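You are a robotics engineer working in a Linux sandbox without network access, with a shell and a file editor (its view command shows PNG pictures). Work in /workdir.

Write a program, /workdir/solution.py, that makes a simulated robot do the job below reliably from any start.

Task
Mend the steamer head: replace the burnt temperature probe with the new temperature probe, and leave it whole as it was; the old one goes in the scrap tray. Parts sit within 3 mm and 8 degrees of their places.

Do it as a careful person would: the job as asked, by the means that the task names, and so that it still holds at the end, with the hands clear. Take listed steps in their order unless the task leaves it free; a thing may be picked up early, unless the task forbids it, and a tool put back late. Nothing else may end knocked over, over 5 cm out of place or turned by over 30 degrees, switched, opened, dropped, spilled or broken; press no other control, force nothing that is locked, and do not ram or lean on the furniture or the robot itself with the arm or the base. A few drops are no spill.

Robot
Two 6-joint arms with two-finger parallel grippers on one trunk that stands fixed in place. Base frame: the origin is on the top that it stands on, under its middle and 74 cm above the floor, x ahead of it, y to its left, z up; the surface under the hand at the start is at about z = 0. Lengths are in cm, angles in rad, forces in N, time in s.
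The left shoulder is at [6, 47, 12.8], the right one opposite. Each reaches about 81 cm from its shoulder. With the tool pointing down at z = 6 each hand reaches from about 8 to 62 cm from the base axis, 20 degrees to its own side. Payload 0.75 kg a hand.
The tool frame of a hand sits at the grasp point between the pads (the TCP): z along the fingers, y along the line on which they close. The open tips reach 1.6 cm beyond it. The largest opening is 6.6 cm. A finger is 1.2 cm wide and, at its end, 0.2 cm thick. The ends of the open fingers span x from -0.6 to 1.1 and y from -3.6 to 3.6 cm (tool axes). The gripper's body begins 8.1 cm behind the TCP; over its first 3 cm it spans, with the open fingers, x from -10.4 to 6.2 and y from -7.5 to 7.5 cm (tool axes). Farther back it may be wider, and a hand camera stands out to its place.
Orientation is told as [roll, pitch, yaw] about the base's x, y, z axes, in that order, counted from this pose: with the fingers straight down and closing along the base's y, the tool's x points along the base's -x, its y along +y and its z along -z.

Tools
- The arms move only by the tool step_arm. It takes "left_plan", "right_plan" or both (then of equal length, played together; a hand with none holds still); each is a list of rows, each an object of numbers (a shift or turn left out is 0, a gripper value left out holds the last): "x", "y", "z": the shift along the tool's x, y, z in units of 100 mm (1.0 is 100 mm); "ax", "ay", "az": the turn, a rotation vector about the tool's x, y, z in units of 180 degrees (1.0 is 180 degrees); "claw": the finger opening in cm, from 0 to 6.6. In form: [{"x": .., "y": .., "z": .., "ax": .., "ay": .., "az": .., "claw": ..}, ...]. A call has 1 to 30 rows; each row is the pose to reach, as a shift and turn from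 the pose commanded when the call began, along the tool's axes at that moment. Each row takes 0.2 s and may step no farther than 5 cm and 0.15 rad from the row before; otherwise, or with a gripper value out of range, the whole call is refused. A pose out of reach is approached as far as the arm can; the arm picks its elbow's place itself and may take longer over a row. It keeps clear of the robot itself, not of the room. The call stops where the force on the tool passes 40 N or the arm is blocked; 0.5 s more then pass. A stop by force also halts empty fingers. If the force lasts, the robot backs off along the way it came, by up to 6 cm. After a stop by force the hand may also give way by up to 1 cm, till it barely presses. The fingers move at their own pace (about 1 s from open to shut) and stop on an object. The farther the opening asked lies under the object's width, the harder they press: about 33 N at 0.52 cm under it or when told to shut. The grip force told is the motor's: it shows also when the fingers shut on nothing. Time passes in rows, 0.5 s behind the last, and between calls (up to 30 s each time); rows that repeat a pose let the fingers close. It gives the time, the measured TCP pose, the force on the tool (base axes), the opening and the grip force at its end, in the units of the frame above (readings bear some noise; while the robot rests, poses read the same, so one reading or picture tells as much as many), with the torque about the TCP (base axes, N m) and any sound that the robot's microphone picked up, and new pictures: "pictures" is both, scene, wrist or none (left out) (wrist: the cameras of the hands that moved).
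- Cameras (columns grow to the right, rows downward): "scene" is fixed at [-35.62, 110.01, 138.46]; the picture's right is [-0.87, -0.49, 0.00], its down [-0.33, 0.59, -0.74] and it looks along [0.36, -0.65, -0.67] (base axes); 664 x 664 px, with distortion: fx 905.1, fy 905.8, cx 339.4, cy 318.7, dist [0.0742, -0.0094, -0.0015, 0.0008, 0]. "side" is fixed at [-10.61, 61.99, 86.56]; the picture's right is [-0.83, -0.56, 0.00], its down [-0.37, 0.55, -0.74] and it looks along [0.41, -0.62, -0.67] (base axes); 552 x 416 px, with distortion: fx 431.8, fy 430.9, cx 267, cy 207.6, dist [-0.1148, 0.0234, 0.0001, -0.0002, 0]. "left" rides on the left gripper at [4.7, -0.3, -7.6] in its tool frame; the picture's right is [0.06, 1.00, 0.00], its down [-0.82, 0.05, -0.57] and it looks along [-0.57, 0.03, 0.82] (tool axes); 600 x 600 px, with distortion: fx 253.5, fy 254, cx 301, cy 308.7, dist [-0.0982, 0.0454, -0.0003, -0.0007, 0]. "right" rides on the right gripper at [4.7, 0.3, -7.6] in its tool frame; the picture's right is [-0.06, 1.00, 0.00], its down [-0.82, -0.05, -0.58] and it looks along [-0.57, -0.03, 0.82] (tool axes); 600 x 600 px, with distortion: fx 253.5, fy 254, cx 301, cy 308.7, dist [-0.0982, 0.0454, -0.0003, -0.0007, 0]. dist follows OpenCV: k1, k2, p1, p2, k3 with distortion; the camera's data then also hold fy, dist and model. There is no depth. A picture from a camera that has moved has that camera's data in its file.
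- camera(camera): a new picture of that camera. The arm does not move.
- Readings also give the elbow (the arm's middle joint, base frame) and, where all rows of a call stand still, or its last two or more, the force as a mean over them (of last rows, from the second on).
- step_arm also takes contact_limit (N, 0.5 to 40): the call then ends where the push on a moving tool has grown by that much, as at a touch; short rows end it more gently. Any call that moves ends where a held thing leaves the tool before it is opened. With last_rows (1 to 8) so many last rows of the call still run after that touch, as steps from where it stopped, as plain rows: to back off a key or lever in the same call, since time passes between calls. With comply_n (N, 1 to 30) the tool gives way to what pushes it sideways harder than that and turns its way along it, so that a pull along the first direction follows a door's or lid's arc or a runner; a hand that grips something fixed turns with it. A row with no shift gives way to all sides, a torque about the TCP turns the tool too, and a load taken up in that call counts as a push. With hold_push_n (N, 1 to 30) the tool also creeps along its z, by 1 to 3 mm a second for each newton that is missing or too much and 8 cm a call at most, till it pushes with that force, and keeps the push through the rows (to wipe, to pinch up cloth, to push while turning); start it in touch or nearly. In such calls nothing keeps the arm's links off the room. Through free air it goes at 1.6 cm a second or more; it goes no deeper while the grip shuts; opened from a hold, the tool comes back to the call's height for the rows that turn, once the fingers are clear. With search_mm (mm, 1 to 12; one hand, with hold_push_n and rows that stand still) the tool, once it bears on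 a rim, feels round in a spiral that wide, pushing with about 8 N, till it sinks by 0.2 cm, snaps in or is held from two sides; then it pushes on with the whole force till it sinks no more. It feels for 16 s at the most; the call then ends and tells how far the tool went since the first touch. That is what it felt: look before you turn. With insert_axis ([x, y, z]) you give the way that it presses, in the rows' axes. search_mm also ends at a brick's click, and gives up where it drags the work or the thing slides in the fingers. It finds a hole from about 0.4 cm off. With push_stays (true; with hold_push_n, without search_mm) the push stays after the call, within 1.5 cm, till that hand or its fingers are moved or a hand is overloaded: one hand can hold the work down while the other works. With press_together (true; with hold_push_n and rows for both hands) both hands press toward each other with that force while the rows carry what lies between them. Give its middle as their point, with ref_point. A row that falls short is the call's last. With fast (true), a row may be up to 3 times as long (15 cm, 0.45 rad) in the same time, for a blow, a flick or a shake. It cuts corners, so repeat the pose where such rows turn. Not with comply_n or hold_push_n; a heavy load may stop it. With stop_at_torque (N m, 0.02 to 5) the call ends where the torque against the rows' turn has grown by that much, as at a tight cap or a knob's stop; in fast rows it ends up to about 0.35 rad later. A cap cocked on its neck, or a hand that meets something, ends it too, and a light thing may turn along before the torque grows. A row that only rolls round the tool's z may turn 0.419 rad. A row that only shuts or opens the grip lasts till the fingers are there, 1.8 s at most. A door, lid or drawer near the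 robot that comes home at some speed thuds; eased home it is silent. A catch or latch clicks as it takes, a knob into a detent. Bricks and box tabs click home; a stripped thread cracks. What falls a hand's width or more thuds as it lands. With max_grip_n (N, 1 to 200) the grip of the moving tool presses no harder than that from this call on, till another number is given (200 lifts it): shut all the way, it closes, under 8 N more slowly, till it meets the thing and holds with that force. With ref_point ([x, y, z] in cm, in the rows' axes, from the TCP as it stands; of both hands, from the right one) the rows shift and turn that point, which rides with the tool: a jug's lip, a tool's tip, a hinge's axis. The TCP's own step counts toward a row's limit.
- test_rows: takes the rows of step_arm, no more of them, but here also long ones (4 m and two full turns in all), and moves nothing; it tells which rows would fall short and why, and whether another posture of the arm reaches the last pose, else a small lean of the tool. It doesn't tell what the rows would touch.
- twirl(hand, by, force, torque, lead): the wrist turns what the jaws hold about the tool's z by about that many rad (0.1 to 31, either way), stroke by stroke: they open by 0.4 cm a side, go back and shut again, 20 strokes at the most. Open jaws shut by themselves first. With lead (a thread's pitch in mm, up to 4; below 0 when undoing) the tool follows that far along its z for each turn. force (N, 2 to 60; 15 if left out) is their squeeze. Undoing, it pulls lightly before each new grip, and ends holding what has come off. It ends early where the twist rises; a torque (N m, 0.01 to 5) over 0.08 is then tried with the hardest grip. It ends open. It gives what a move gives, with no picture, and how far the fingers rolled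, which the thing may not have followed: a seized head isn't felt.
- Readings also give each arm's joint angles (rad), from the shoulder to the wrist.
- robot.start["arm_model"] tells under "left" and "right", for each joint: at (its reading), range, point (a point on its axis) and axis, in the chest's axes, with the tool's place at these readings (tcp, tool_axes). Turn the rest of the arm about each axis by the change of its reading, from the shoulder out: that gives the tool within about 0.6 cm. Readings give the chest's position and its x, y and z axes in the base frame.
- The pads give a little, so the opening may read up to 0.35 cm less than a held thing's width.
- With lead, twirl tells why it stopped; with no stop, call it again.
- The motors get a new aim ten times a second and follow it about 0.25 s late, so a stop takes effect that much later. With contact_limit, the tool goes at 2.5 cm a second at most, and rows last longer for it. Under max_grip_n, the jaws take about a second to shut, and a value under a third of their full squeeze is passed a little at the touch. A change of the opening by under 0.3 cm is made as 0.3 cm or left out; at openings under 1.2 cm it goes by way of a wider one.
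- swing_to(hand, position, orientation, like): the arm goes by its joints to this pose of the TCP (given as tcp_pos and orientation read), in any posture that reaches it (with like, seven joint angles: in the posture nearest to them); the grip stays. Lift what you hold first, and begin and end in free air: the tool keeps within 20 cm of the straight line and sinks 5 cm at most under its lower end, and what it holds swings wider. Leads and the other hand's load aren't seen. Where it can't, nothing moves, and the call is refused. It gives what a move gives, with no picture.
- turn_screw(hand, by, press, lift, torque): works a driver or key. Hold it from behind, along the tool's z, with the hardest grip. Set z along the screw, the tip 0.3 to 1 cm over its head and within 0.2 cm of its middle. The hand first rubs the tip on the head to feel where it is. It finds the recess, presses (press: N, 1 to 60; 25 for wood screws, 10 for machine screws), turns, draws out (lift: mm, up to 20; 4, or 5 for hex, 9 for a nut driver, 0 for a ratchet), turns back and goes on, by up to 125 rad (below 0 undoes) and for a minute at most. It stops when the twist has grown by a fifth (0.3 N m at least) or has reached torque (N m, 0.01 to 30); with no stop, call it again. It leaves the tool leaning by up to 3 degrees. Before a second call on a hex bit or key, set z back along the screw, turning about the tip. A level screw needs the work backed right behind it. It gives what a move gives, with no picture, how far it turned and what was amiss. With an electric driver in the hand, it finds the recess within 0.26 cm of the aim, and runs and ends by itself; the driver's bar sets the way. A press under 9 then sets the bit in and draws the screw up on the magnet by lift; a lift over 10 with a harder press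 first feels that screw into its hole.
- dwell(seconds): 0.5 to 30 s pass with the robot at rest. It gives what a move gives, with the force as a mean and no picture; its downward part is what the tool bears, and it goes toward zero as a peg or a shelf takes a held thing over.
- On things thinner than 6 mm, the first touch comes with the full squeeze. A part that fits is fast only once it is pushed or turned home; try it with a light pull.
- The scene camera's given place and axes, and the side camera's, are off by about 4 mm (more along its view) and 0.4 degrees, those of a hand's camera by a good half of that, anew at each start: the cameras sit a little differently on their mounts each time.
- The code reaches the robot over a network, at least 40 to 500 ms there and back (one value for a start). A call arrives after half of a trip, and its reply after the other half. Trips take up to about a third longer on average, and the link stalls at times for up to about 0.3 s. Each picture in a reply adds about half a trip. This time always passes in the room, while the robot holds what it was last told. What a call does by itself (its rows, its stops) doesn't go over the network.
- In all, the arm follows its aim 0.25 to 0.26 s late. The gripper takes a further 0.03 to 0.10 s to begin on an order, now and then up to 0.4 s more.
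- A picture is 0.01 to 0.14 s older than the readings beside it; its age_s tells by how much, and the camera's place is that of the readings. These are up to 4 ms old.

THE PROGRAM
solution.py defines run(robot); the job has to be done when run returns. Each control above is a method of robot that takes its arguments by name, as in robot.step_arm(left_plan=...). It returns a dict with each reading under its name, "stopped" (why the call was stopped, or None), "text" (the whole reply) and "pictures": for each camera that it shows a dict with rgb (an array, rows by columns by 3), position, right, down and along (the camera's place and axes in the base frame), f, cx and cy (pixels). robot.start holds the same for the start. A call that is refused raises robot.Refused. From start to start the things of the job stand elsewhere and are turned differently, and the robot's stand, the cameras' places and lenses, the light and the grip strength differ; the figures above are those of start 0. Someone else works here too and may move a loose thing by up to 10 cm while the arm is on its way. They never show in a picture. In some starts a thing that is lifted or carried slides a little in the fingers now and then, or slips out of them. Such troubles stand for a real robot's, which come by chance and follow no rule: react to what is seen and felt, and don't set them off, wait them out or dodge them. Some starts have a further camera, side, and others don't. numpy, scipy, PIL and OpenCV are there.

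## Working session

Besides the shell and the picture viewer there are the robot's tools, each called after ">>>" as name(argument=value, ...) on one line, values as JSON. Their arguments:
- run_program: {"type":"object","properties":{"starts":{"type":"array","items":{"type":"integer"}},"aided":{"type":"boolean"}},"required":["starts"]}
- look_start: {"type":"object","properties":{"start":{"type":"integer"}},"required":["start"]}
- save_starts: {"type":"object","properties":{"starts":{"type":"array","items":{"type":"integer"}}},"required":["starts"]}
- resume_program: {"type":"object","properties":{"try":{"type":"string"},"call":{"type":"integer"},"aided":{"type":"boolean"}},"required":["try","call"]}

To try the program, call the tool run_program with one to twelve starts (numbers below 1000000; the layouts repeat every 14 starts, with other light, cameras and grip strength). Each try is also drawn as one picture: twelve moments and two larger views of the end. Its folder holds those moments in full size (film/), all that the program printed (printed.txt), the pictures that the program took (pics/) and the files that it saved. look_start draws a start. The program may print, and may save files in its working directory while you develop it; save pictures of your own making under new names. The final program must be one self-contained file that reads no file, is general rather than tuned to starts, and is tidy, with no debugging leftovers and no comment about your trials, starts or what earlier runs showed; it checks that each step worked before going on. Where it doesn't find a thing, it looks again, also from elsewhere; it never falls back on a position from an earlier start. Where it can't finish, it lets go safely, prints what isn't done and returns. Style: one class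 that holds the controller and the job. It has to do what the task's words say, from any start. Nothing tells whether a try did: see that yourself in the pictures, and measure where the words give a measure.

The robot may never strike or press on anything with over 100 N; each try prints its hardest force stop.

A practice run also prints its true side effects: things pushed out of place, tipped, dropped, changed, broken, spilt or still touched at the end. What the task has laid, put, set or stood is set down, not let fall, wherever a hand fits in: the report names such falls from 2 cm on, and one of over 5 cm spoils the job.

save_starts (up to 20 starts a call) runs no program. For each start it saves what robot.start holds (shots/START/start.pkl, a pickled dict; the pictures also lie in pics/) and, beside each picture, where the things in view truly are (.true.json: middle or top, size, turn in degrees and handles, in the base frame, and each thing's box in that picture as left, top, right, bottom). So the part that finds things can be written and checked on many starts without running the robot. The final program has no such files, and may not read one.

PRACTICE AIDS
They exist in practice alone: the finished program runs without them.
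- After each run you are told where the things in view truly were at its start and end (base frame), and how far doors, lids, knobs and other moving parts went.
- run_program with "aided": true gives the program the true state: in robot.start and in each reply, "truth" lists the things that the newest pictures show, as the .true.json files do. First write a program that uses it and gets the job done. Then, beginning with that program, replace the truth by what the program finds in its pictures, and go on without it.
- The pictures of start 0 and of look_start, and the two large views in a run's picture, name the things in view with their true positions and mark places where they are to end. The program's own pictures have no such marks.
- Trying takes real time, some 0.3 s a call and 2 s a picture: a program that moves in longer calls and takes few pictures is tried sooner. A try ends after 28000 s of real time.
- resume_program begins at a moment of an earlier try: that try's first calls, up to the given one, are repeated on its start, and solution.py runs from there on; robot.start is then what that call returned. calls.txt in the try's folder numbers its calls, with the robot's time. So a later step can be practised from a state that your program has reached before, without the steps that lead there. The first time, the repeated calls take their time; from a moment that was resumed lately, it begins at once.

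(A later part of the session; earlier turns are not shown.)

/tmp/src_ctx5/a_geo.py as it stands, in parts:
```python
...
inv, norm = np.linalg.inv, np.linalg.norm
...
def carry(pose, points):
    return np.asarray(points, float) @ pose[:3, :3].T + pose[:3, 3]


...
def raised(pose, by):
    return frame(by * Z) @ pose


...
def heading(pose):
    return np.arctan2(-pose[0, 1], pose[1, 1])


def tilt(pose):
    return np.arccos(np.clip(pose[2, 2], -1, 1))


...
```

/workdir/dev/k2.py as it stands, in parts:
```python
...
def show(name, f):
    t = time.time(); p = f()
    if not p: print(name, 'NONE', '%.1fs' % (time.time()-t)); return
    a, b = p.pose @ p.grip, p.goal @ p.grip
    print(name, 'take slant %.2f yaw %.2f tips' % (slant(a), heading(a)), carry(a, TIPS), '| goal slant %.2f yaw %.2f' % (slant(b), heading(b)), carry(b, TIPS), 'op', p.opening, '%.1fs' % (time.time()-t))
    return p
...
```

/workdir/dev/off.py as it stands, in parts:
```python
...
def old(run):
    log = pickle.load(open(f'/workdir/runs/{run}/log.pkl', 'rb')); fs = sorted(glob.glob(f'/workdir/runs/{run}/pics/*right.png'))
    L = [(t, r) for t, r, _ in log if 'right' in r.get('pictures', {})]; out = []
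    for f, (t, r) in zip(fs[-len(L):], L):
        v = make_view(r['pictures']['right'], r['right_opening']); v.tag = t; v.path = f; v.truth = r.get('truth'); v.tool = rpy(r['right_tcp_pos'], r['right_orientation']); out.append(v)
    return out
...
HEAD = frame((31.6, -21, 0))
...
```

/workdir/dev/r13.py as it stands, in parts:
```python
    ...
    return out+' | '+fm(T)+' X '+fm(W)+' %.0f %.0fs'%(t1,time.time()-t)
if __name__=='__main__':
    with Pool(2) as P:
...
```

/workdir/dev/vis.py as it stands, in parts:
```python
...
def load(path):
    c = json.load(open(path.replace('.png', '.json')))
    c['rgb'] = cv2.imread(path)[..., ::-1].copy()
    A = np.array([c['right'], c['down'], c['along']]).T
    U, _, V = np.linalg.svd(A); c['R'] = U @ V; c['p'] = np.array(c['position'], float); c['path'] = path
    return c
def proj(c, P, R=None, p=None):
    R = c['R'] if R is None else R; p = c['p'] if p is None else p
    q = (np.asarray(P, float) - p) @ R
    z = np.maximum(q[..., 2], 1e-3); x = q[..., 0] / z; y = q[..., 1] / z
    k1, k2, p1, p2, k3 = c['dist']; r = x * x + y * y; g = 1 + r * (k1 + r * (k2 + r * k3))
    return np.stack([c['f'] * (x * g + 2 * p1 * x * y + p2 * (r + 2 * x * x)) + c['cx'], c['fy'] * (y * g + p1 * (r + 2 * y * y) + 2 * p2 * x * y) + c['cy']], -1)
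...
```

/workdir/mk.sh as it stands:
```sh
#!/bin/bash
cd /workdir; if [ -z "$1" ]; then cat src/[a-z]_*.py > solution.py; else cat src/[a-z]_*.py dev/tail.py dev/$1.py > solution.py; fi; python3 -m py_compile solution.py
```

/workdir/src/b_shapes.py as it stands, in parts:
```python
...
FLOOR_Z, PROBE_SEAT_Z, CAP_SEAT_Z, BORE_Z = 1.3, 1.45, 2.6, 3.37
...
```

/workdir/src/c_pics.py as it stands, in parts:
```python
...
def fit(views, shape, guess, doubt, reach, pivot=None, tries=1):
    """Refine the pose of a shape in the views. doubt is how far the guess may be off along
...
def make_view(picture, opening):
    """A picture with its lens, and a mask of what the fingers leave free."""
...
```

>>> run_program(starts=[2000,2001,2002,2003,2004,2005,2006,2007,2008,2009,2010,2011], aided=false)

```text
start 2000: the program ran to its end; ended at 534 s after 283 calls; force stops 0; side effects: none; picture: runs/024_start2000/film.png
truly, at the start (base frame, cm): new temperature probe middle [26.8, 8.5, 2.4], turned -172.0 degrees; head cover middle [31.6, -20.7, 6.7], turned -90.0 degrees; head scrap top [32.9, -46.4, 0.4], turned -50.0 degrees; machine base middle [35.1, 45.0, 2.3], turned -90.0 degrees; scrap tray middle [32.9, -46.4, 1.1], turned -50.0 degrees; wiring chart middle [63.5, 45.0, 13.3], turned -90.0 degrees; red lead middle [36.9, 24.6, 0.3]; red plug middle [28.0, 26.6, 0.7], turned 90.0 degrees; red plug middle [28.0, 22.4, 0.7], turned 90.0 degrees; green plug middle [28.0, 18.1, 0.7], turned 90.0 degrees; green lead middle [36.9, 16.0, 0.3]; green plug middle [28.0, 13.9, 0.7], turned 90.0 degrees
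truly, at the end (base frame, cm): new temperature probe middle [31.6, -20.9, 3.8], turned 174.0 degrees; head cover middle [31.6, -20.7, 6.7], turned -90.0 degrees; burnt temperature probe middle [33.2, -46.3, 2.8], turned -88.0 degrees; head scrap top [33.1, -46.3, 0.4], turned -50.0 degrees; machine base middle [35.1, 45.0, 2.3], turned -90.0 degrees; wiring chart middle [63.5, 45.0, 13.3], turned -90.0 degrees; probe holder middle [37.0, -1.9, 1.2], turned -77.0 degrees; steamer head leaflet middle [59.1, -9.3, 13.3], turned -85.0 degrees; red lead middle [36.9, 24.6, 0.3]; red plug middle [28.0, 26.6, 0.7], turned 90.0 degrees; scrap tray middle [33.1, -46.3, 1.1], turned -50.0 degrees; red plug middle [28.0, 22.4, 0.7], turned 90.0 degrees; green plug middle [28.0, 18.1, 0.7], turned 90.0 degrees; green lead middle [36.9, 16.0, 0.3]; green plug middle [28.0, 13.9, 0.7], turned 90.0 degrees
On the way to press on the contact cap: a part slipped out of the fingers.
The head is mended.

start 2001: the program ran to its end; ended at 393 s after 227 calls; force stops 0; side effects: none; picture: runs/024_start2001/film.png
truly, at the start (base frame, cm): new temperature probe middle [35.2, 2.3, 2.4], turned 27.0 degrees; head cover middle [31.6, -20.7, 6.7], turned -90.0 degrees; head scrap top [22.4, -42.5, 0.4], turned -70.0 degrees; machine base middle [35.1, 45.0, 2.3], turned -90.0 degrees; scrap tray middle [22.4, -42.5, 1.1], turned -70.0 degrees; wiring chart middle [63.5, 45.0, 13.3], turned -90.0 degrees; red lead middle [36.9, 24.6, 0.3]; red plug middle [28.0, 26.6, 0.7], turned 90.0 degrees; red plug middle [28.0, 22.4, 0.7], turned 90.0 degrees; green plug middle [28.0, 18.1, 0.7], turned 90.0 degrees; green lead middle [36.9, 16.0, 0.3]; green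 plug middle [28.0, 13.9, 0.7], turned 90.0 degrees; steamer head leaflet middle [56.4, -14.8, 13.3], turned -92.0 degrees
truly, at the end (base frame, cm): new temperature probe middle [31.6, -21.0, 3.8], turned 24.0 degrees; head cover middle [31.6, -20.7, 6.7], turned -90.0 degrees; burnt temperature probe middle [22.6, -42.3, 2.8], turned -84.0 degrees; head scrap top [22.5, -42.5, 0.4], turned -70.0 degrees; machine base middle [35.1, 45.0, 2.3], turned -90.0 degrees; wiring chart middle [63.5, 45.0, 13.3], turned -90.0 degrees; steamer head leaflet middle [56.4, -14.8, 13.3], turned -92.0 degrees; scrap tray middle [22.5, -42.5, 1.1], turned -70.0 degrees; red lead middle [36.9, 24.6, 0.3]; probe holder middle [29.6, 3.5, 1.2], turned -103.0 degrees; red plug middle [28.0, 26.6, 0.7], turned 90.0 degrees; red plug middle [28.0, 22.4, 0.7], turned 90.0 degrees; green plug middle [28.0, 18.1, 0.7], turned 90.0 degrees; green lead middle [36.9, 16.0, 0.3]; green plug middle [28.0, 13.9, 0.7], turned 90.0 degrees
The head is mended.

start 2002: the program ran to its end; ended at 490 s after 236 calls; force stops 1, the hardest at 40 N; side effects: none; picture: runs/024_start2002/film.png
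truly, at the start (base frame, cm): new temperature probe middle [46.0, -1.9, 2.4], turned 42.0 degrees; head cover middle [31.6, -20.7, 6.7], turned -90.0 degrees; head scrap top [21.7, -42.0, 0.4], turned -96.0 degrees; machine base middle [35.1, 45.0, 2.3], turned -90.0 degrees; scrap tray middle [21.7, -42.0, 1.1], turned -96.0 degrees; wiring chart middle [63.5, 45.0, 13.3], turned -90.0 degrees; steamer head leaflet middle [54.9, -32.0, 13.3], turned -96.0 degrees; red lead middle [36.9, 24.5, 0.3]; red plug middle [28.0, 26.6, 0.7], turned 90.0 degrees; red plug middle [28.0, 22.4, 0.7], turned 90.0 degrees; green plug middle [28.0, 18.1, 0.7], turned 90.0 degrees; green lead middle [36.9, 16.0, 0.3]; green plug middle [28.0, 13.9, 0.7], turned 90.0 degrees; probe holder middle [38.4, 1.8, 1.2], turned -105.0 degrees
truly, at the end (base frame, cm): new temperature probe middle [31.6, -21.0, 3.8], turned 137.0 degrees; head cover middle [31.6, -20.7, 6.7], turned -90.0 degrees; burnt temperature probe middle [22.2, -41.6, 2.8], turned -95.0 degrees; head scrap top [21.9, -42.0, 0.4], turned -97.0 degrees; machine base middle [35.1, 45.0, 2.3], turned -90.0 degrees; wiring chart middle [63.5, 45.0, 13.3], turned -90.0 degrees; steamer head leaflet middle [54.9, -32.0, 13.3], turned -96.0 degrees; scrap tray middle [21.9, -42.0, 1.1], turned -97.0 degrees; probe holder middle [38.4, 1.8, 1.2], turned -105.0 degrees; red lead middle [36.9, 24.5, 0.3]; red plug middle [28.0, 26.6, 0.7], turned 90.0 degrees; red plug middle [28.0, 22.4, 0.7], turned 90.0 degrees; green plug middle [28.0, 18.1, 0.7], turned 90.0 degrees; green lead middle [36.9, 16.0, 0.3]; green plug middle [28.0, 13.9, 0.7], turned 90.0 degrees
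The head is mended.

start 2003: the program ran to its end; ended at 388 s after 224 calls; force stops 0; side effects: none; picture: runs/024_start2003/film.png
truly, at the start (base frame, cm): new temperature probe middle [34.8, -3.2, 2.4], turned -6.0 degrees; head cover middle [31.6, -20.7, 6.7], turned -90.0 degrees; head scrap top [28.1, -43.3, 0.4], turned -86.0 degrees; machine base middle [35.1, 45.0, 2.3], turned -90.0 degrees; scrap tray middle [28.1, -43.3, 1.1], turned -86.0 degrees; wiring chart middle [63.5, 45.0, 13.3], turned -90.0 degrees; red lead middle [36.9, 24.6, 0.3]; red plug middle [28.0, 26.6, 0.7], turned 90.0 degrees; red plug middle [28.0, 22.4, 0.7], turned 90.0 degrees; green plug middle [28.0, 18.1, 0.7], turned 90.0 degrees; green lead middle [36.9, 16.0, 0.3]; steamer head leaflet middle [59.1, -17.9, 13.3], turned -101.0 degrees; green plug middle [28.0, 13.9, 0.7], turned 90.0 degrees
truly, at the end (base frame, cm): new temperature probe middle [31.6, -21.0, 3.8], turned -11.0 degrees; head cover middle [31.6, -20.7, 6.7], turned -90.0 degrees; burnt temperature probe middle [29.3, -42.3, 2.8], turned -92.0 degrees; head scrap top [28.1, -43.3, 0.4], turned -86.0 degrees; machine base middle [35.1, 45.0, 2.3], turned -90.0 degrees; wiring chart middle [63.5, 45.0, 13.3], turned -90.0 degrees; steamer head leaflet middle [59.1, -17.9, 13.3], turned -101.0 degrees; scrap tray middle [28.1, -43.3, 1.1], turned -86.0 degrees; probe holder middle [33.7, 4.0, 1.2], turned -89.0 degrees; red lead middle [36.9, 24.6, 0.3]; red plug middle [28.0, 26.6, 0.7], turned 90.0 degrees; red plug middle [28.0, 22.4, 0.7], turned 90.0 degrees; green plug middle [28.0, 18.1, 0.7], turned 90.0 degrees; green lead middle [36.9, 16.0, 0.3]; green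 plug middle [28.0, 13.9, 0.7], turned 90.0 degrees
The head is mended.

start 2004: the program ran to its end; ended at 408 s after 224 calls; force stops 0; side effects: none; picture: runs/024_start2004/film.png
truly, at the start (base frame, cm): new temperature probe middle [21.2, -1.0, 2.4], turned -83.0 degrees; head cover middle [31.6, -20.7, 6.7], turned -90.0 degrees; head scrap top [24.6, -41.6, 0.4], turned -83.0 degrees; machine base middle [35.1, 45.0, 2.3], turned -90.0 degrees; scrap tray middle [24.6, -41.6, 1.1], turned -83.0 degrees; steamer head leaflet middle [54.1, -29.1, 13.3], turned -102.0 degrees; wiring chart middle [63.5, 45.0, 13.3], turned -90.0 degrees; red lead middle [36.9, 24.5, 0.3]; red plug middle [28.0, 26.6, 0.7], turned 90.0 degrees; red plug middle [28.0, 22.4, 0.7], turned 90.0 degrees; green plug middle [28.0, 18.1, 0.7], turned 90.0 degrees; green lead middle [36.9, 16.0, 0.3]; green plug middle [28.0, 13.9, 0.7], turned 90.0 degrees; probe holder middle [38.2, 2.8, 1.2], turned -55.0 degrees
truly, at the end (base frame, cm): new temperature probe middle [31.6, -21.0, 3.8], turned -70.0 degrees; head cover middle [31.6, -20.7, 6.7], turned -90.0 degrees; burnt temperature probe middle [24.9, -41.4, 2.8], turned -86.0 degrees; head scrap top [24.7, -41.6, 0.4], turned -83.0 degrees; machine base middle [35.1, 45.0, 2.3], turned -90.0 degrees; steamer head leaflet middle [54.1, -29.1, 13.3], turned -102.0 degrees; wiring chart middle [63.5, 45.0, 13.3], turned -90.0 degrees; scrap tray middle [24.7, -41.6, 1.1], turned -83.0 degrees; red lead middle [36.9, 24.5, 0.3]; red plug middle [28.0, 26.6, 0.7], turned 90.0 degrees; probe holder middle [38.2, 2.8, 1.2], turned -55.0 degrees; red plug middle [28.0, 22.4, 0.7], turned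 90.0 degrees; green plug middle [28.0, 18.1, 0.7], turned 90.0 degrees; green lead middle [36.9, 16.0, 0.3]; green plug middle [28.0, 13.9, 0.7], turned 90.0 degrees
The head is mended.

start 2005: the program ran to its end; ended at 567 s after 311 calls; force stops 2, the hardest at 49 N; side effects: none; picture: runs/024_start2005/film.png
truly, at the start (base frame, cm): head cover middle [31.6, -20.7, 6.7], turned -90.0 degrees; head scrap top [23.5, -42.1, 0.4], turned -102.0 degrees; machine base middle [35.1, 45.0, 2.3], turned -90.0 degrees; scrap tray middle [23.5, -42.1, 1.1], turned -102.0 degrees; wiring chart middle [63.5, 45.0, 13.3], turned -90.0 degrees; steamer head leaflet middle [58.0, -32.4, 13.3], turned -88.0 degrees; red lead middle [36.9, 24.5, 0.3]; red plug middle [28.0, 26.6, 0.7], turned 90.0 degrees; red plug middle [28.0, 22.4, 0.7], turned 90.0 degrees; green plug middle [28.0, 18.1, 0.7], turned 90.0 degrees; green lead middle [36.9, 16.0, 0.3]; green plug middle [28.0, 13.9, 0.7], turned 90.0 degrees
truly, at the end (base frame, cm): head cover middle [31.6, -20.7, 6.7], turned -90.0 degrees; burnt temperature probe middle [23.8, -41.9, 2.8], turned -100.0 degrees; head scrap top [23.6, -42.1, 0.4], turned -102.0 degrees; machine base middle [35.1, 45.0, 2.3], turned -90.0 degrees; wiring chart middle [63.5, 45.0, 13.3], turned -90.0 degrees; probe holder middle [36.0, -0.5, 1.2], turned -124.0 degrees; steamer head leaflet middle [58.0, -32.4, 13.3], turned -88.0 degrees; scrap tray middle [23.6, -42.1, 1.1], turned -102.0 degrees; red lead middle [36.9, 24.5, 0.3]; red plug middle [28.0, 26.6, 0.7], turned 90.0 degrees; red plug middle [28.0, 22.4, 0.7], turned 90.0 degrees; green plug middle [28.0, 18.1, 0.7], turned 90.0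 degrees; green lead middle [36.9, 16.0, 0.3]; green plug middle [28.0, 13.9, 0.7], turned 90.0 degrees
The head is mended.

start 2006: the program ran to its end; ended at 427 s after 225 calls; force stops 0; side effects: none; picture: runs/024_start2006/film.png
truly, at the start (base frame, cm): new temperature probe middle [41.2, 6.6, 2.4], turned -79.0 degrees; head cover middle [31.6, -20.7, 6.7], turned -90.0 degrees; head scrap top [26.5, -44.4, 0.4], turned -53.0 degrees; machine base middle [35.1, 45.0, 2.3], turned -90.0 degrees; wiring chart middle [63.5, 45.0, 13.3], turned -90.0 degrees; red lead middle [36.9, 24.6, 0.3]; red plug middle [28.0, 26.6, 0.7], turned 90.0 degrees; red plug middle [28.0, 22.4, 0.7], turned 90.0 degrees; scrap tray middle [26.5, -44.4, 1.1], turned -53.0 degrees; green plug middle [28.0, 18.1, 0.7], turned 90.0 degrees; green lead middle [36.9, 16.0, 0.3]
truly, at the end (base frame, cm): head cover middle [31.6, -20.7, 6.7], turned -90.0 degrees; burnt temperature probe middle [26.7, -43.9, 2.8], turned -90.0 degrees; head scrap top [26.5, -44.4, 0.4], turned -53.0 degrees; machine base middle [35.1, 45.0, 2.3], turned -90.0 degrees; wiring chart middle [63.5, 45.0, 13.3], turned -90.0 degrees; steamer head leaflet middle [56.7, -18.1, 13.3], turned -91.0 degrees; red lead middle [36.9, 24.6, 0.3]; red plug middle [28.0, 26.6, 0.7], turned 90.0 degrees; probe holder middle [31.1, 0.3, 1.2], turned -108.0 degrees; scrap tray middle [26.5, -44.4, 1.1], turned -53.0 degrees; red plug middle [28.0, 22.4, 0.7], turned 90.0 degrees; green plug middle [28.0, 18.1, 0.7], turned 90.0 degrees; green lead middle [36.9, 16.0, 0.3]; green plug middle [28.0, 13.9, 0.7], turned 90.0 degrees
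On the way to take off the cover: a part slipped out of the fingers.
The head is mended.

start 2007: the program ran to its end; ended at 496 s after 238 calls; force stops 0; side effects: none; picture: runs/024_start2007/film.png
truly, at the start (base frame, cm): new temperature probe middle [18.4, 5.9, 2.4], turned 158.0 degrees; head cover middle [31.6, -20.7, 6.7], turned -90.0 degrees; head scrap top [25.7, -42.5, 0.4], turned -66.0 degrees; machine base middle [35.1, 45.0, 2.3], turned -90.0 degrees; wiring chart middle [63.5, 45.0, 13.3], turned -90.0 degrees; red lead middle [36.9, 24.5, 0.3]; red plug middle [28.0, 26.6, 0.7], turned 90.0 degrees; scrap tray middle [25.7, -42.5, 1.1], turned -66.0 degrees; red plug middle [28.0, 22.4, 0.7], turned 90.0 degrees; green plug middle [28.0, 18.1, 0.7], turned 90.0 degrees; green lead middle [36.9, 16.0, 0.3]; steamer head leaflet middle [56.7, -18.4, 13.3], turned -96.0 degrees; green plug middle [28.0, 13.9, 0.7], turned 90.0 degrees
truly, at the end (base frame, cm): new temperature probe middle [31.6, -21.0, 3.8], turned 132.0 degrees; head cover middle [31.6, -20.7, 6.7], turned -90.0 degrees; head scrap top [25.8, -42.5, 0.4], turned -66.0 degrees; machine base middle [35.1, 45.0, 2.3], turned -90.0 degrees; wiring chart middle [63.5, 45.0, 13.3], turned -90.0 degrees; steamer head leaflet middle [56.7, -18.4, 13.3], turned -96.0 degrees; red lead middle [36.9, 24.5, 0.3]; red plug middle [28.0, 26.6, 0.7], turned 90.0 degrees; probe holder middle [32.1, -0.7, 1.2], turned -80.0 degrees; scrap tray middle [25.8, -42.5, 1.1], turned -66.0 degrees; red plug middle [28.0, 22.4, 0.7], turned 90.0 degrees; green plug middle [28.0, 18.1, 0.7], turned 90.0 degrees; green lead middle [36.9, 16.0, 0.3]; green plug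 middle [28.0, 13.9, 0.7], turned 90.0 degrees
The head is mended.

start 2008: the program ran to its end; ended at 436 s after 240 calls; force stops 0; side effects: none; picture: runs/024_start2008/film.png
truly, at the start (base frame, cm): new temperature probe middle [42.5, -4.6, 2.4], turned 109.0 degrees; head cover middle [31.6, -20.7, 6.7], turned -90.0 degrees; head scrap top [25.5, -41.5, 0.4], turned -113.0 degrees; machine base middle [35.1, 45.0, 2.3], turned -90.0 degrees; wiring chart middle [63.5, 45.0, 13.3], turned -90.0 degrees; red lead middle [36.9, 24.6, 0.3]; red plug middle [28.0, 26.6, 0.7], turned 90.0 degrees; red plug middle [28.0, 22.4, 0.7], turned 90.0 degrees; scrap tray middle [25.5, -41.5, 1.1], turned -113.0 degrees; green plug middle [28.0, 18.1, 0.7], turned 90.0 degrees; green lead middle [36.9, 16.0, 0.3]; green plug middle [28.0, 13.9, 0.7], turned 90.0 degrees; steamer head leaflet middle [56.3, -25.3, 13.3], turned -91.0 degrees
truly, at the end (base frame, cm): new temperature probe middle [31.6, -21.0, 3.8], turned 106.0 degrees; head cover middle [31.6, -20.7, 6.7], turned -90.0 degrees; burnt temperature probe middle [25.7, -41.2, 2.8], turned -88.0 degrees; head scrap top [25.5, -41.5, 0.4], turned -113.0 degrees; machine base middle [35.1, 45.0, 2.3], turned -90.0 degrees; wiring chart middle [63.5, 45.0, 13.3], turned -90.0 degrees; steamer head leaflet middle [56.3, -25.3, 13.3], turned -91.0 degrees; red lead middle [36.9, 24.6, 0.3]; red plug middle [28.0, 26.6, 0.7], turned 90.0 degrees; scrap tray middle [25.5, -41.5, 1.1], turned -113.0 degrees; red plug middle [28.0, 22.4, 0.7], turned 90.0 degrees; probe holder middle [29.7, 3.6, 1.2], turned -55.0 degrees; green plug middle [28.0, 18.1, 0.7], turned 90.0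 degrees; green lead middle [36.9, 16.0, 0.3]; green plug middle [28.0, 13.9, 0.7], turned 90.0 degrees
The head is mended.

start 2009: the program ran to its end; ended at 367 s after 212 calls; force stops 0; side effects: none; picture: runs/024_start2009/film.png
truly, at the start (base frame, cm): new temperature probe middle [32.3, 5.7, 2.4], turned -87.0 degrees; head cover middle [31.6, -20.7, 6.7], turned -90.0 degrees; head scrap top [26.6, -45.1, 0.4], turned -85.0 degrees; machine base middle [35.1, 45.0, 2.3], turned -90.0 degrees; wiring chart middle [63.5, 45.0, 13.3], turned -90.0 degrees; red lead middle [36.9, 24.5, 0.3]; red plug middle [28.0, 26.6, 0.7], turned 90.0 degrees; red plug middle [28.0, 22.4, 0.7], turned 90.0 degrees; scrap tray middle [26.6, -45.1, 1.1], turned -85.0 degrees; green plug middle [28.0, 18.1, 0.7], turned 90.0 degrees; green lead middle [36.9, 16.0, 0.3]; green plug middle [28.0, 13.9, 0.7], turned 90.0 degrees
truly, at the end (base frame, cm): head cover middle [31.6, -20.7, 6.7], turned -90.0 degrees; burnt temperature probe middle [27.0, -44.7, 2.8], turned -93.0 degrees; head scrap top [26.7, -45.1, 0.4], turned -85.0 degrees; machine base middle [35.1, 45.0, 2.3], turned -90.0 degrees; wiring chart middle [63.5, 45.0, 13.3], turned -90.0 degrees; red lead middle [36.9, 24.5, 0.3]; red plug middle [28.0, 26.6, 0.7], turned 90.0 degrees; probe holder middle [22.4, -3.2, 1.2], turned -71.0 degrees; steamer head leaflet middle [58.6, -9.2, 13.3], turned -79.0 degrees; red plug middle [28.0, 22.4, 0.7], turned 90.0 degrees; scrap tray middle [26.7, -45.1, 1.1], turned -85.0 degrees; green plug middle [28.0, 18.1, 0.7], turned 90.0 degrees; green lead middle [36.9, 16.0, 0.3]; green plug middle [28.0, 13.9, 0.7], turned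 90.0 degrees
The head is mended.

start 2010: the program ran to its end; ended at 402 s after 228 calls; force stops 0; side effects: none; picture: runs/024_start2010/film.png
truly, at the start (base frame, cm): new temperature probe middle [26.1, 7.0, 2.4], turned 12.0 degrees; head cover middle [31.6, -20.7, 6.7], turned -90.0 degrees; head scrap top [24.8, -42.8, 0.4], turned -104.0 degrees; machine base middle [35.1, 45.0, 2.3], turned -90.0 degrees; scrap tray middle [24.8, -42.8, 1.1], turned -104.0 degrees; wiring chart middle [63.5, 45.0, 13.3], turned -90.0 degrees; steamer head leaflet middle [55.1, -26.0, 13.3], turned -87.0 degrees; red lead middle [36.9, 24.5, 0.3]; red plug middle [28.0, 26.6, 0.7], turned 90.0 degrees; red plug middle [28.0, 22.4, 0.7], turned 90.0 degrees; green plug middle [28.0, 18.1, 0.7], turned 90.0 degrees; green lead middle [36.9, 16.0, 0.3]; green plug middle [28.0, 13.9, 0.7], turned 90.0 degrees
truly, at the end (base frame, cm): new temperature probe middle [31.6, -20.9, 3.8], turned 10.0 degrees; head cover middle [31.6, -20.7, 6.7], turned -90.0 degrees; burnt temperature probe middle [25.1, -42.3, 2.8], turned -94.0 degrees; head scrap top [24.9, -42.8, 0.4], turned -104.0 degrees; machine base middle [35.1, 45.0, 2.3], turned -90.0 degrees; steamer head leaflet middle [55.1, -26.0, 13.3], turned -87.0 degrees; wiring chart middle [63.5, 45.0, 13.3], turned -90.0 degrees; probe holder middle [27.1, -0.8, 1.2], turned -103.0 degrees; scrap tray middle [24.9, -42.8, 1.1], turned -104.0 degrees; red lead middle [36.9, 24.5, 0.3]; red plug middle [28.0, 26.6, 0.7], turned 90.0 degrees; red plug middle [28.0, 22.4, 0.7], turned 90.0 degrees; green plug middle [28.0, 18.1, 0.7], turned 90.0 degrees; green lead middle [36.9,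 16.0, 0.3]; green plug middle [28.0, 13.9, 0.7], turned 90.0 degrees
The head is mended.

start 2011: the program ran to its end; ended at 413 s after 216 calls; force stops 0; side effects: none; picture: runs/024_start2011/film.png
truly, at the start (base frame, cm): new temperature probe middle [35.3, -2.1, 2.4], turned 122.0 degrees; head cover middle [31.6, -20.7, 6.7], turned -90.0 degrees; head scrap top [23.7, -44.5, 0.4], turned -113.0 degrees; machine base middle [35.1, 45.0, 2.3], turned -90.0 degrees; wiring chart middle [63.5, 45.0, 13.3], turned -90.0 degrees; red lead middle [36.9, 24.6, 0.3]; red plug middle [28.0, 26.6, 0.7], turned 90.0 degrees; red plug middle [28.0, 22.4, 0.7], turned 90.0 degrees; scrap tray middle [23.7, -44.5, 1.1], turned -113.0 degrees; green lead middle [36.9, 16.0, 0.3]; steamer head leaflet middle [56.4, -22.7, 13.3], turned -104.0 degrees
truly, at the end (base frame, cm): new temperature probe middle [31.7, -21.0, 3.8], turned 119.0 degrees; head cover middle [31.6, -20.7, 6.7], turned -90.0 degrees; burnt temperature probe middle [24.1, -44.3, 2.8], turned -112.0 degrees; head scrap top [23.9, -44.5, 0.4], turned -113.0 degrees; machine base middle [35.1, 45.0, 2.3], turned -90.0 degrees; wiring chart middle [63.5, 45.0, 13.3], turned -90.0 degrees; steamer head leaflet middle [56.4, -22.7, 13.3], turned -104.0 degrees; red lead middle [36.9, 24.6, 0.3]; red plug middle [28.0, 26.6, 0.7], turned 90.0 degrees; probe holder middle [26.5, 1.3, 1.2], turned -67.0 degrees; red plug middle [28.0, 22.4, 0.7], turned 90.0 degrees; scrap tray middle [23.9, -44.5, 1.1], turned -113.0 degrees; green plug middle [28.0, 18.1, 0.7], turned 90.0 degrees; green lead middle [36.9, 16.0, 0.3]; green plug middle [28.0, 13.9, 0.7], turned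 90.0 degrees
The head is mended.
```

View /workdir/runs/024_start2007/film.png

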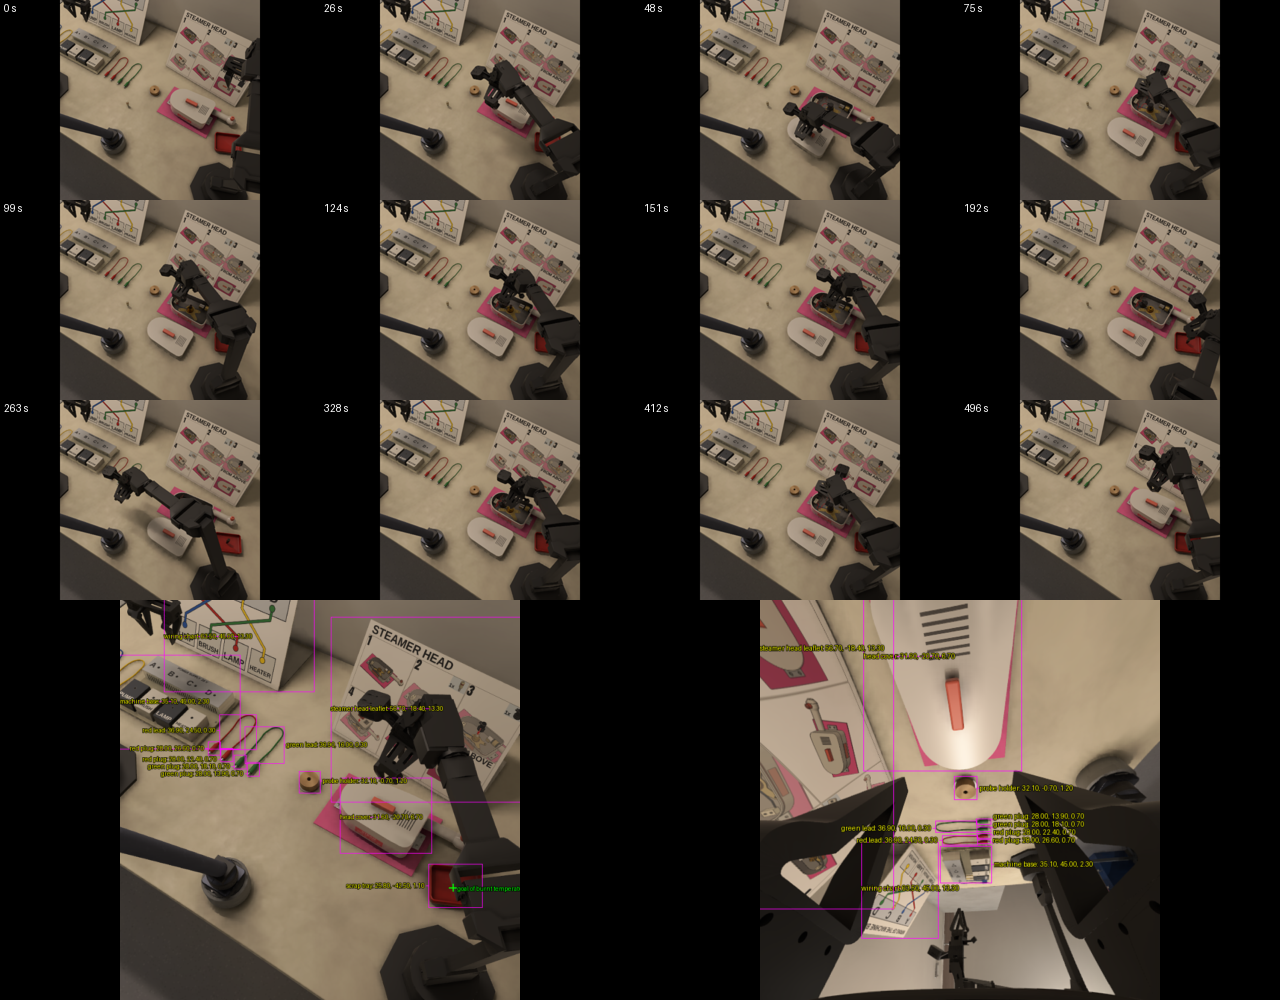

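```bash
cd /workdir; cd dev && cat > t3.py <<'EOF'
import sys,glob,os,json
from vis import *
def pics(run):
    fs=sorted(glob.glob(f'/workdir/runs/{run}/pics/*right.png'),key=lambda f:int(os.path.basename(f).split('_')[0]))
    return [(int(os.path.basename(f).split('_')[0]),f,json.load(open(f.replace('.png','.json')))) for f in fs]
if __name__=='__main__':
    for run in sys.argv[1:]:
        print(run,' '.join('%d:(%.0f,%.0f,%.0f)'%(n,*c['position']) for n,f,c in pics(run)))
EOF
python3 t3.py 024_start2005 024_start2007; grep -v "step_arm$" ../runs/024_start2005/calls.txt | head; ls ../runs/024_start2005
```

```text
024_start2005 0:(29,-38,35) 3:(26,-25,29) 6:(26,-25,29) 8:(26,-25,29) 9:(26,-25,29) 12:(26,-28,27) 15:(24,-14,27) 18:(23,-24,28) 21:(32,-26,20) 42:(10,-23,17) 45:(16,-26,17) 50:(25,-22,18) 53:(31,-28,18) 57:(32,-26,17) 83:(25,-19,17) 86:(32,-25,17) 90:(19,-41,23) 92:(20,-48,22) 96:(26,-22,17) 98:(31,-28,17) 102:(32,-26,16) 113:(24,-46,18) 124:(20,-41,23) 127:(20,-48,21) 130:(35,-18,19) 133:(19,4,16) 136:(26,-0,15) 140:(25,2,12) 158:(32,-28,15) 177:(26,-22,17) 179:(31,-28,17) 184:(26,-19,17) 186:(32,-24,17) 190:(32,-26,14) 200:(32,-26,19) 206:(32,-29,15) 216:(32,-30,12) 221:(32,-30,11) 225:(32,-30,14) 233:(32,-30,12) 249:(26,-22,18) 251:(31,-28,18) 255:(32,-25,16) 262:(32,-26,19) 267:(32,-25,18) 276:(32,-26,16) 281:(32,-26,13) 287:(32,-27,17) 294:(32,-27,15) 312:(25,-22,18) 314:(31,-28,18) 319:(10,-23,17) 321:(16,-26,17) 324:(16,-24,15) 331:(32,-26,18) 349:(25,-22,21) 352:(31,-28,22)
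024_start2007 0:(27,-36,40) 3:(26,-25,29) 6:(26,-25,29) 9:(26,-25,29) 10:(26,-25,29) 12:(26,-27,27) 15:(26,-13,27) 18:(23,-23,28) 22:(31,-25,20) 44:(10,-22,17) 47:(15,-25,17) 52:(25,-21,18) 55:(31,-27,18) 59:(31,-25,17) 80:(25,-19,17) 82:(31,-24,17) 87:(20,-39,22) 89:(22,-47,22) 93:(25,-21,17) 95:(31,-27,17) 99:(32,-25,16) 108:(26,-47,18) 117:(20,-39,22) 120:(22,-47,22) 123:(35,-18,20) 125:(22,-18,19) 129:(13,2,17) 131:(18,-0,17) 137:(19,-2,13) 149:(31,-28,15) 170:(25,-21,17) 172:(31,-27,17) 177:(25,-18,17) 179:(31,-24,17) 183:(31,-26,14) 191:(31,-25,19) 198:(32,-24,17) 202:(31,-25,19) 209:(32,-25,18) 233:(25,-21,18) 235:(31,-27,18) 239:(10,-22,17) 241:(15,-25,17) 245:(15,-23,15) 256:(32,-25,19) 273:(25,-21,22) 276:(31,-27,21)
calls.txt
film
film.png
pics
printed.txt
solution.py
```

```bash
cd /workdir/dev && cat > t4.py <<'EOF'
from t3 import *
def crop(run,n,p,half=75,k=1.4,g=.65):
    f=[f for m,f,c in pics(run) if m==n][0]; c=load(f); uv=proj(c,np.array(p,float)) if p else np.array([305.,290])
    im=cv2.getRectSubPix(c['rgb'],(2*half,2*half),tuple(map(float,uv))); im=cv2.resize(im,None,fx=k,fy=k,interpolation=cv2.INTER_CUBIC); im=(255*(im/255.)**g).astype(np.uint8)
    cv2.putText(im,'%s %d'%(run[-4:],n),(2,14),0,.5,(255,255,0)); return im
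if __name__=='__main__':
    ims=[crop('024_start2007',n,(25.8,-42.5,1)) for n in (117,120)]
    for run in ('024_start2005','024_start2006','024_start2009'):
        P=pics(run); i=max(i for i,(n,f,c) in enumerate(P) if c['position'][1]>-8)
        ims.append(crop(run,P[i+2][0],(31.6,-21,4)))
    ims+=[crop('024_start2005',n,None,half=105,k=1) for n in (190,200,206,216,221,225,233)]+[crop('024_start2005',n,(31.6,-20,4),half=105,k=1) for n in (249,251)]+[crop('024_start2005',n,None,half=105,k=1) for n in (262,267,276,281,287,294)]+[crop('024_start2005',n,(31.6,-20,4),half=105,k=1) for n in (312,314)]
    show(ims,5)
EOF
python3 t4.py
```

```text
(no output)
```

View /tmp/m.png

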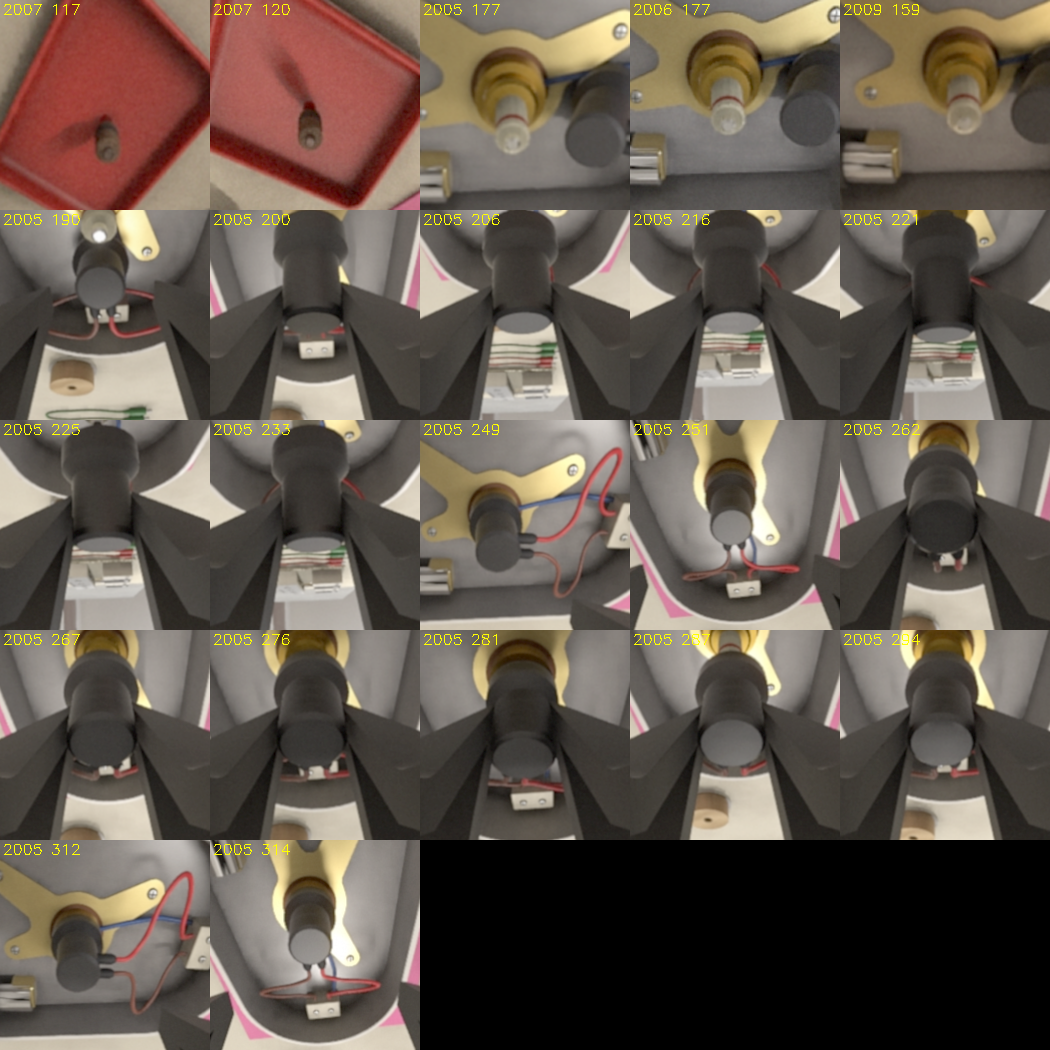

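```bash
cd /workdir/dev && cat > t5.py <<'EOF'
from off import *
from t3 import pics
from multiprocessing import Pool
def view(f,c):
    c=dict(c); c['rgb']=cv2.imread(f)[...,::-1]; return make_view(c,6.6)
def measure(P,edges,z,mid):
    V=[view(f,c) for n,f,c in P]; sh=[]
    for v in V:
        r=fit([v],open_head_edges,HEAD,(.8,.04),18,v.camera,40); r=fit([v],open_head_edges,r.pose,(.6,.035),3,v.camera); v.camera=HEAD@inv(r.pose)@v.camera; sh.append(r.share)
    home=raised(HEAD,z); r=fit(V,edges,home,(.4,.4,.4,.12,.12,.2 if edges is cap_edges else .001),9,tries=10); p=inv(home)@r.pose
    return 'off %.2f (z %+.2f) tilt %.1f spin %+.1f share %.2f/%.2f'%(norm(carry(p,mid*Z)-mid*Z),carry(p,mid*Z)[2]-mid,np.degrees(tilt(p)),np.degrees(heading(p)),r.share,min(sh))
def job(run):
    P=pics(run); i=max(i for i,(n,f,c) in enumerate(P) if c['position'][0]<13 and i<len(P)-4)
    while P[i-1][2]['position'][0]<20: i-=1
    out='%s cap@%d %s'%(run[-5:],P[i-1][0],measure(P[i-2:i],cap_edges,CAP_SEAT_Z,2))
    if run.endswith('2005'): out+='\n      first seating '+measure([p for p in P if p[0] in (249,251)],cap_edges,CAP_SEAT_Z,2)
    return out
if __name__=='__main__':
    with Pool(2) as Q: print('\n'.join(Q.map(job,sorted(map(os.path.basename,glob.glob('/workdir/runs/%s*'%sys.argv[1]))))))
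EOF
python3 t5.py 024; python3 t3.py 024_start2002
```

```text
t2000 cap@284 off 0.06 (z -0.06) tilt 0.3 spin -0.5 share 0.77/0.87
t2001 cap@225 off 0.05 (z -0.05) tilt 0.3 spin -1.3 share 0.77/0.88
t2002 cap@235 off 0.07 (z -0.07) tilt 0.5 spin -4.7 share 0.66/0.78
t2003 cap@220 off 0.09 (z -0.09) tilt 0.4 spin -0.7 share 0.67/0.75
t2004 cap@221 off 0.06 (z -0.06) tilt 0.2 spin -3.3 share 0.75/0.86
t2005 cap@314 off 0.06 (z -0.06) tilt 0.5 spin +0.1 share 0.71/0.84
      first seating off 0.06 (z -0.06) tilt 0.4 spin -2.0 share 0.72/0.86
t2006 cap@223 off 0.07 (z -0.07) tilt 0.5 spin -1.8 share 0.76/0.87
t2007 cap@235 off 0.06 (z -0.06) tilt 0.3 spin -0.3 share 0.72/0.86
t2008 cap@240 off 0.06 (z -0.06) tilt 0.4 spin +0.7 share 0.78/0.88
t2009 cap@210 off 0.07 (z -0.07) tilt 0.3 spin -1.2 share 0.68/0.87
t2010 cap@227 off 0.06 (z -0.06) tilt 0.3 spin +0.0 share 0.69/0.87
t2011 cap@212 off 0.05 (z -0.05) tilt 0.2 spin -0.2 share 0.72/0.88
024_start2002 0:(25,-33,34) 3:(26,-24,29) 6:(26,-24,29) 9:(26,-24,29) 10:(26,-24,29) 12:(24,-26,27) 15:(25,-12,27) 18:(22,-21,28) 22:(31,-26,20) 45:(10,-22,17) 48:(15,-25,17) 53:(25,-21,18) 56:(31,-27,18) 60:(31,-26,17) 83:(25,-18,17) 86:(31,-24,17) 89:(34,-17,20) 92:(21,-18,20) 94:(34,-6,19) 97:(21,-6,19) 101:(34,-42,28) 103:(27,-42,29) 106:(18,-39,24) 108:(19,-45,23) 112:(25,-21,17) 114:(30,-27,17) 118:(31,-26,16) 125:(21,-46,18) 137:(18,-39,24) 139:(19,-45,23) 142:(34,-18,19) 145:(32,-3,17) 148:(38,-9,17) 153:(44,-9,12) 162:(31,-28,15) 184:(25,-21,17) 187:(31,-27,17) 191:(26,-18,17) 193:(31,-24,17) 197:(31,-26,13) 205:(31,-26,19) 213:(31,-25,17) 232:(25,-21,18) 235:(31,-28,18) 239:(9,-22,17) 241:(15,-25,17) 245:(15,-23,15) 254:(31,-26,18) 271:(25,-21,22) 274:(31,-28,21)
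```

```bash
cd /workdir && cp solution.py dev/final_v1.py && ./mk.sh y2
```

```text
(no output)
```

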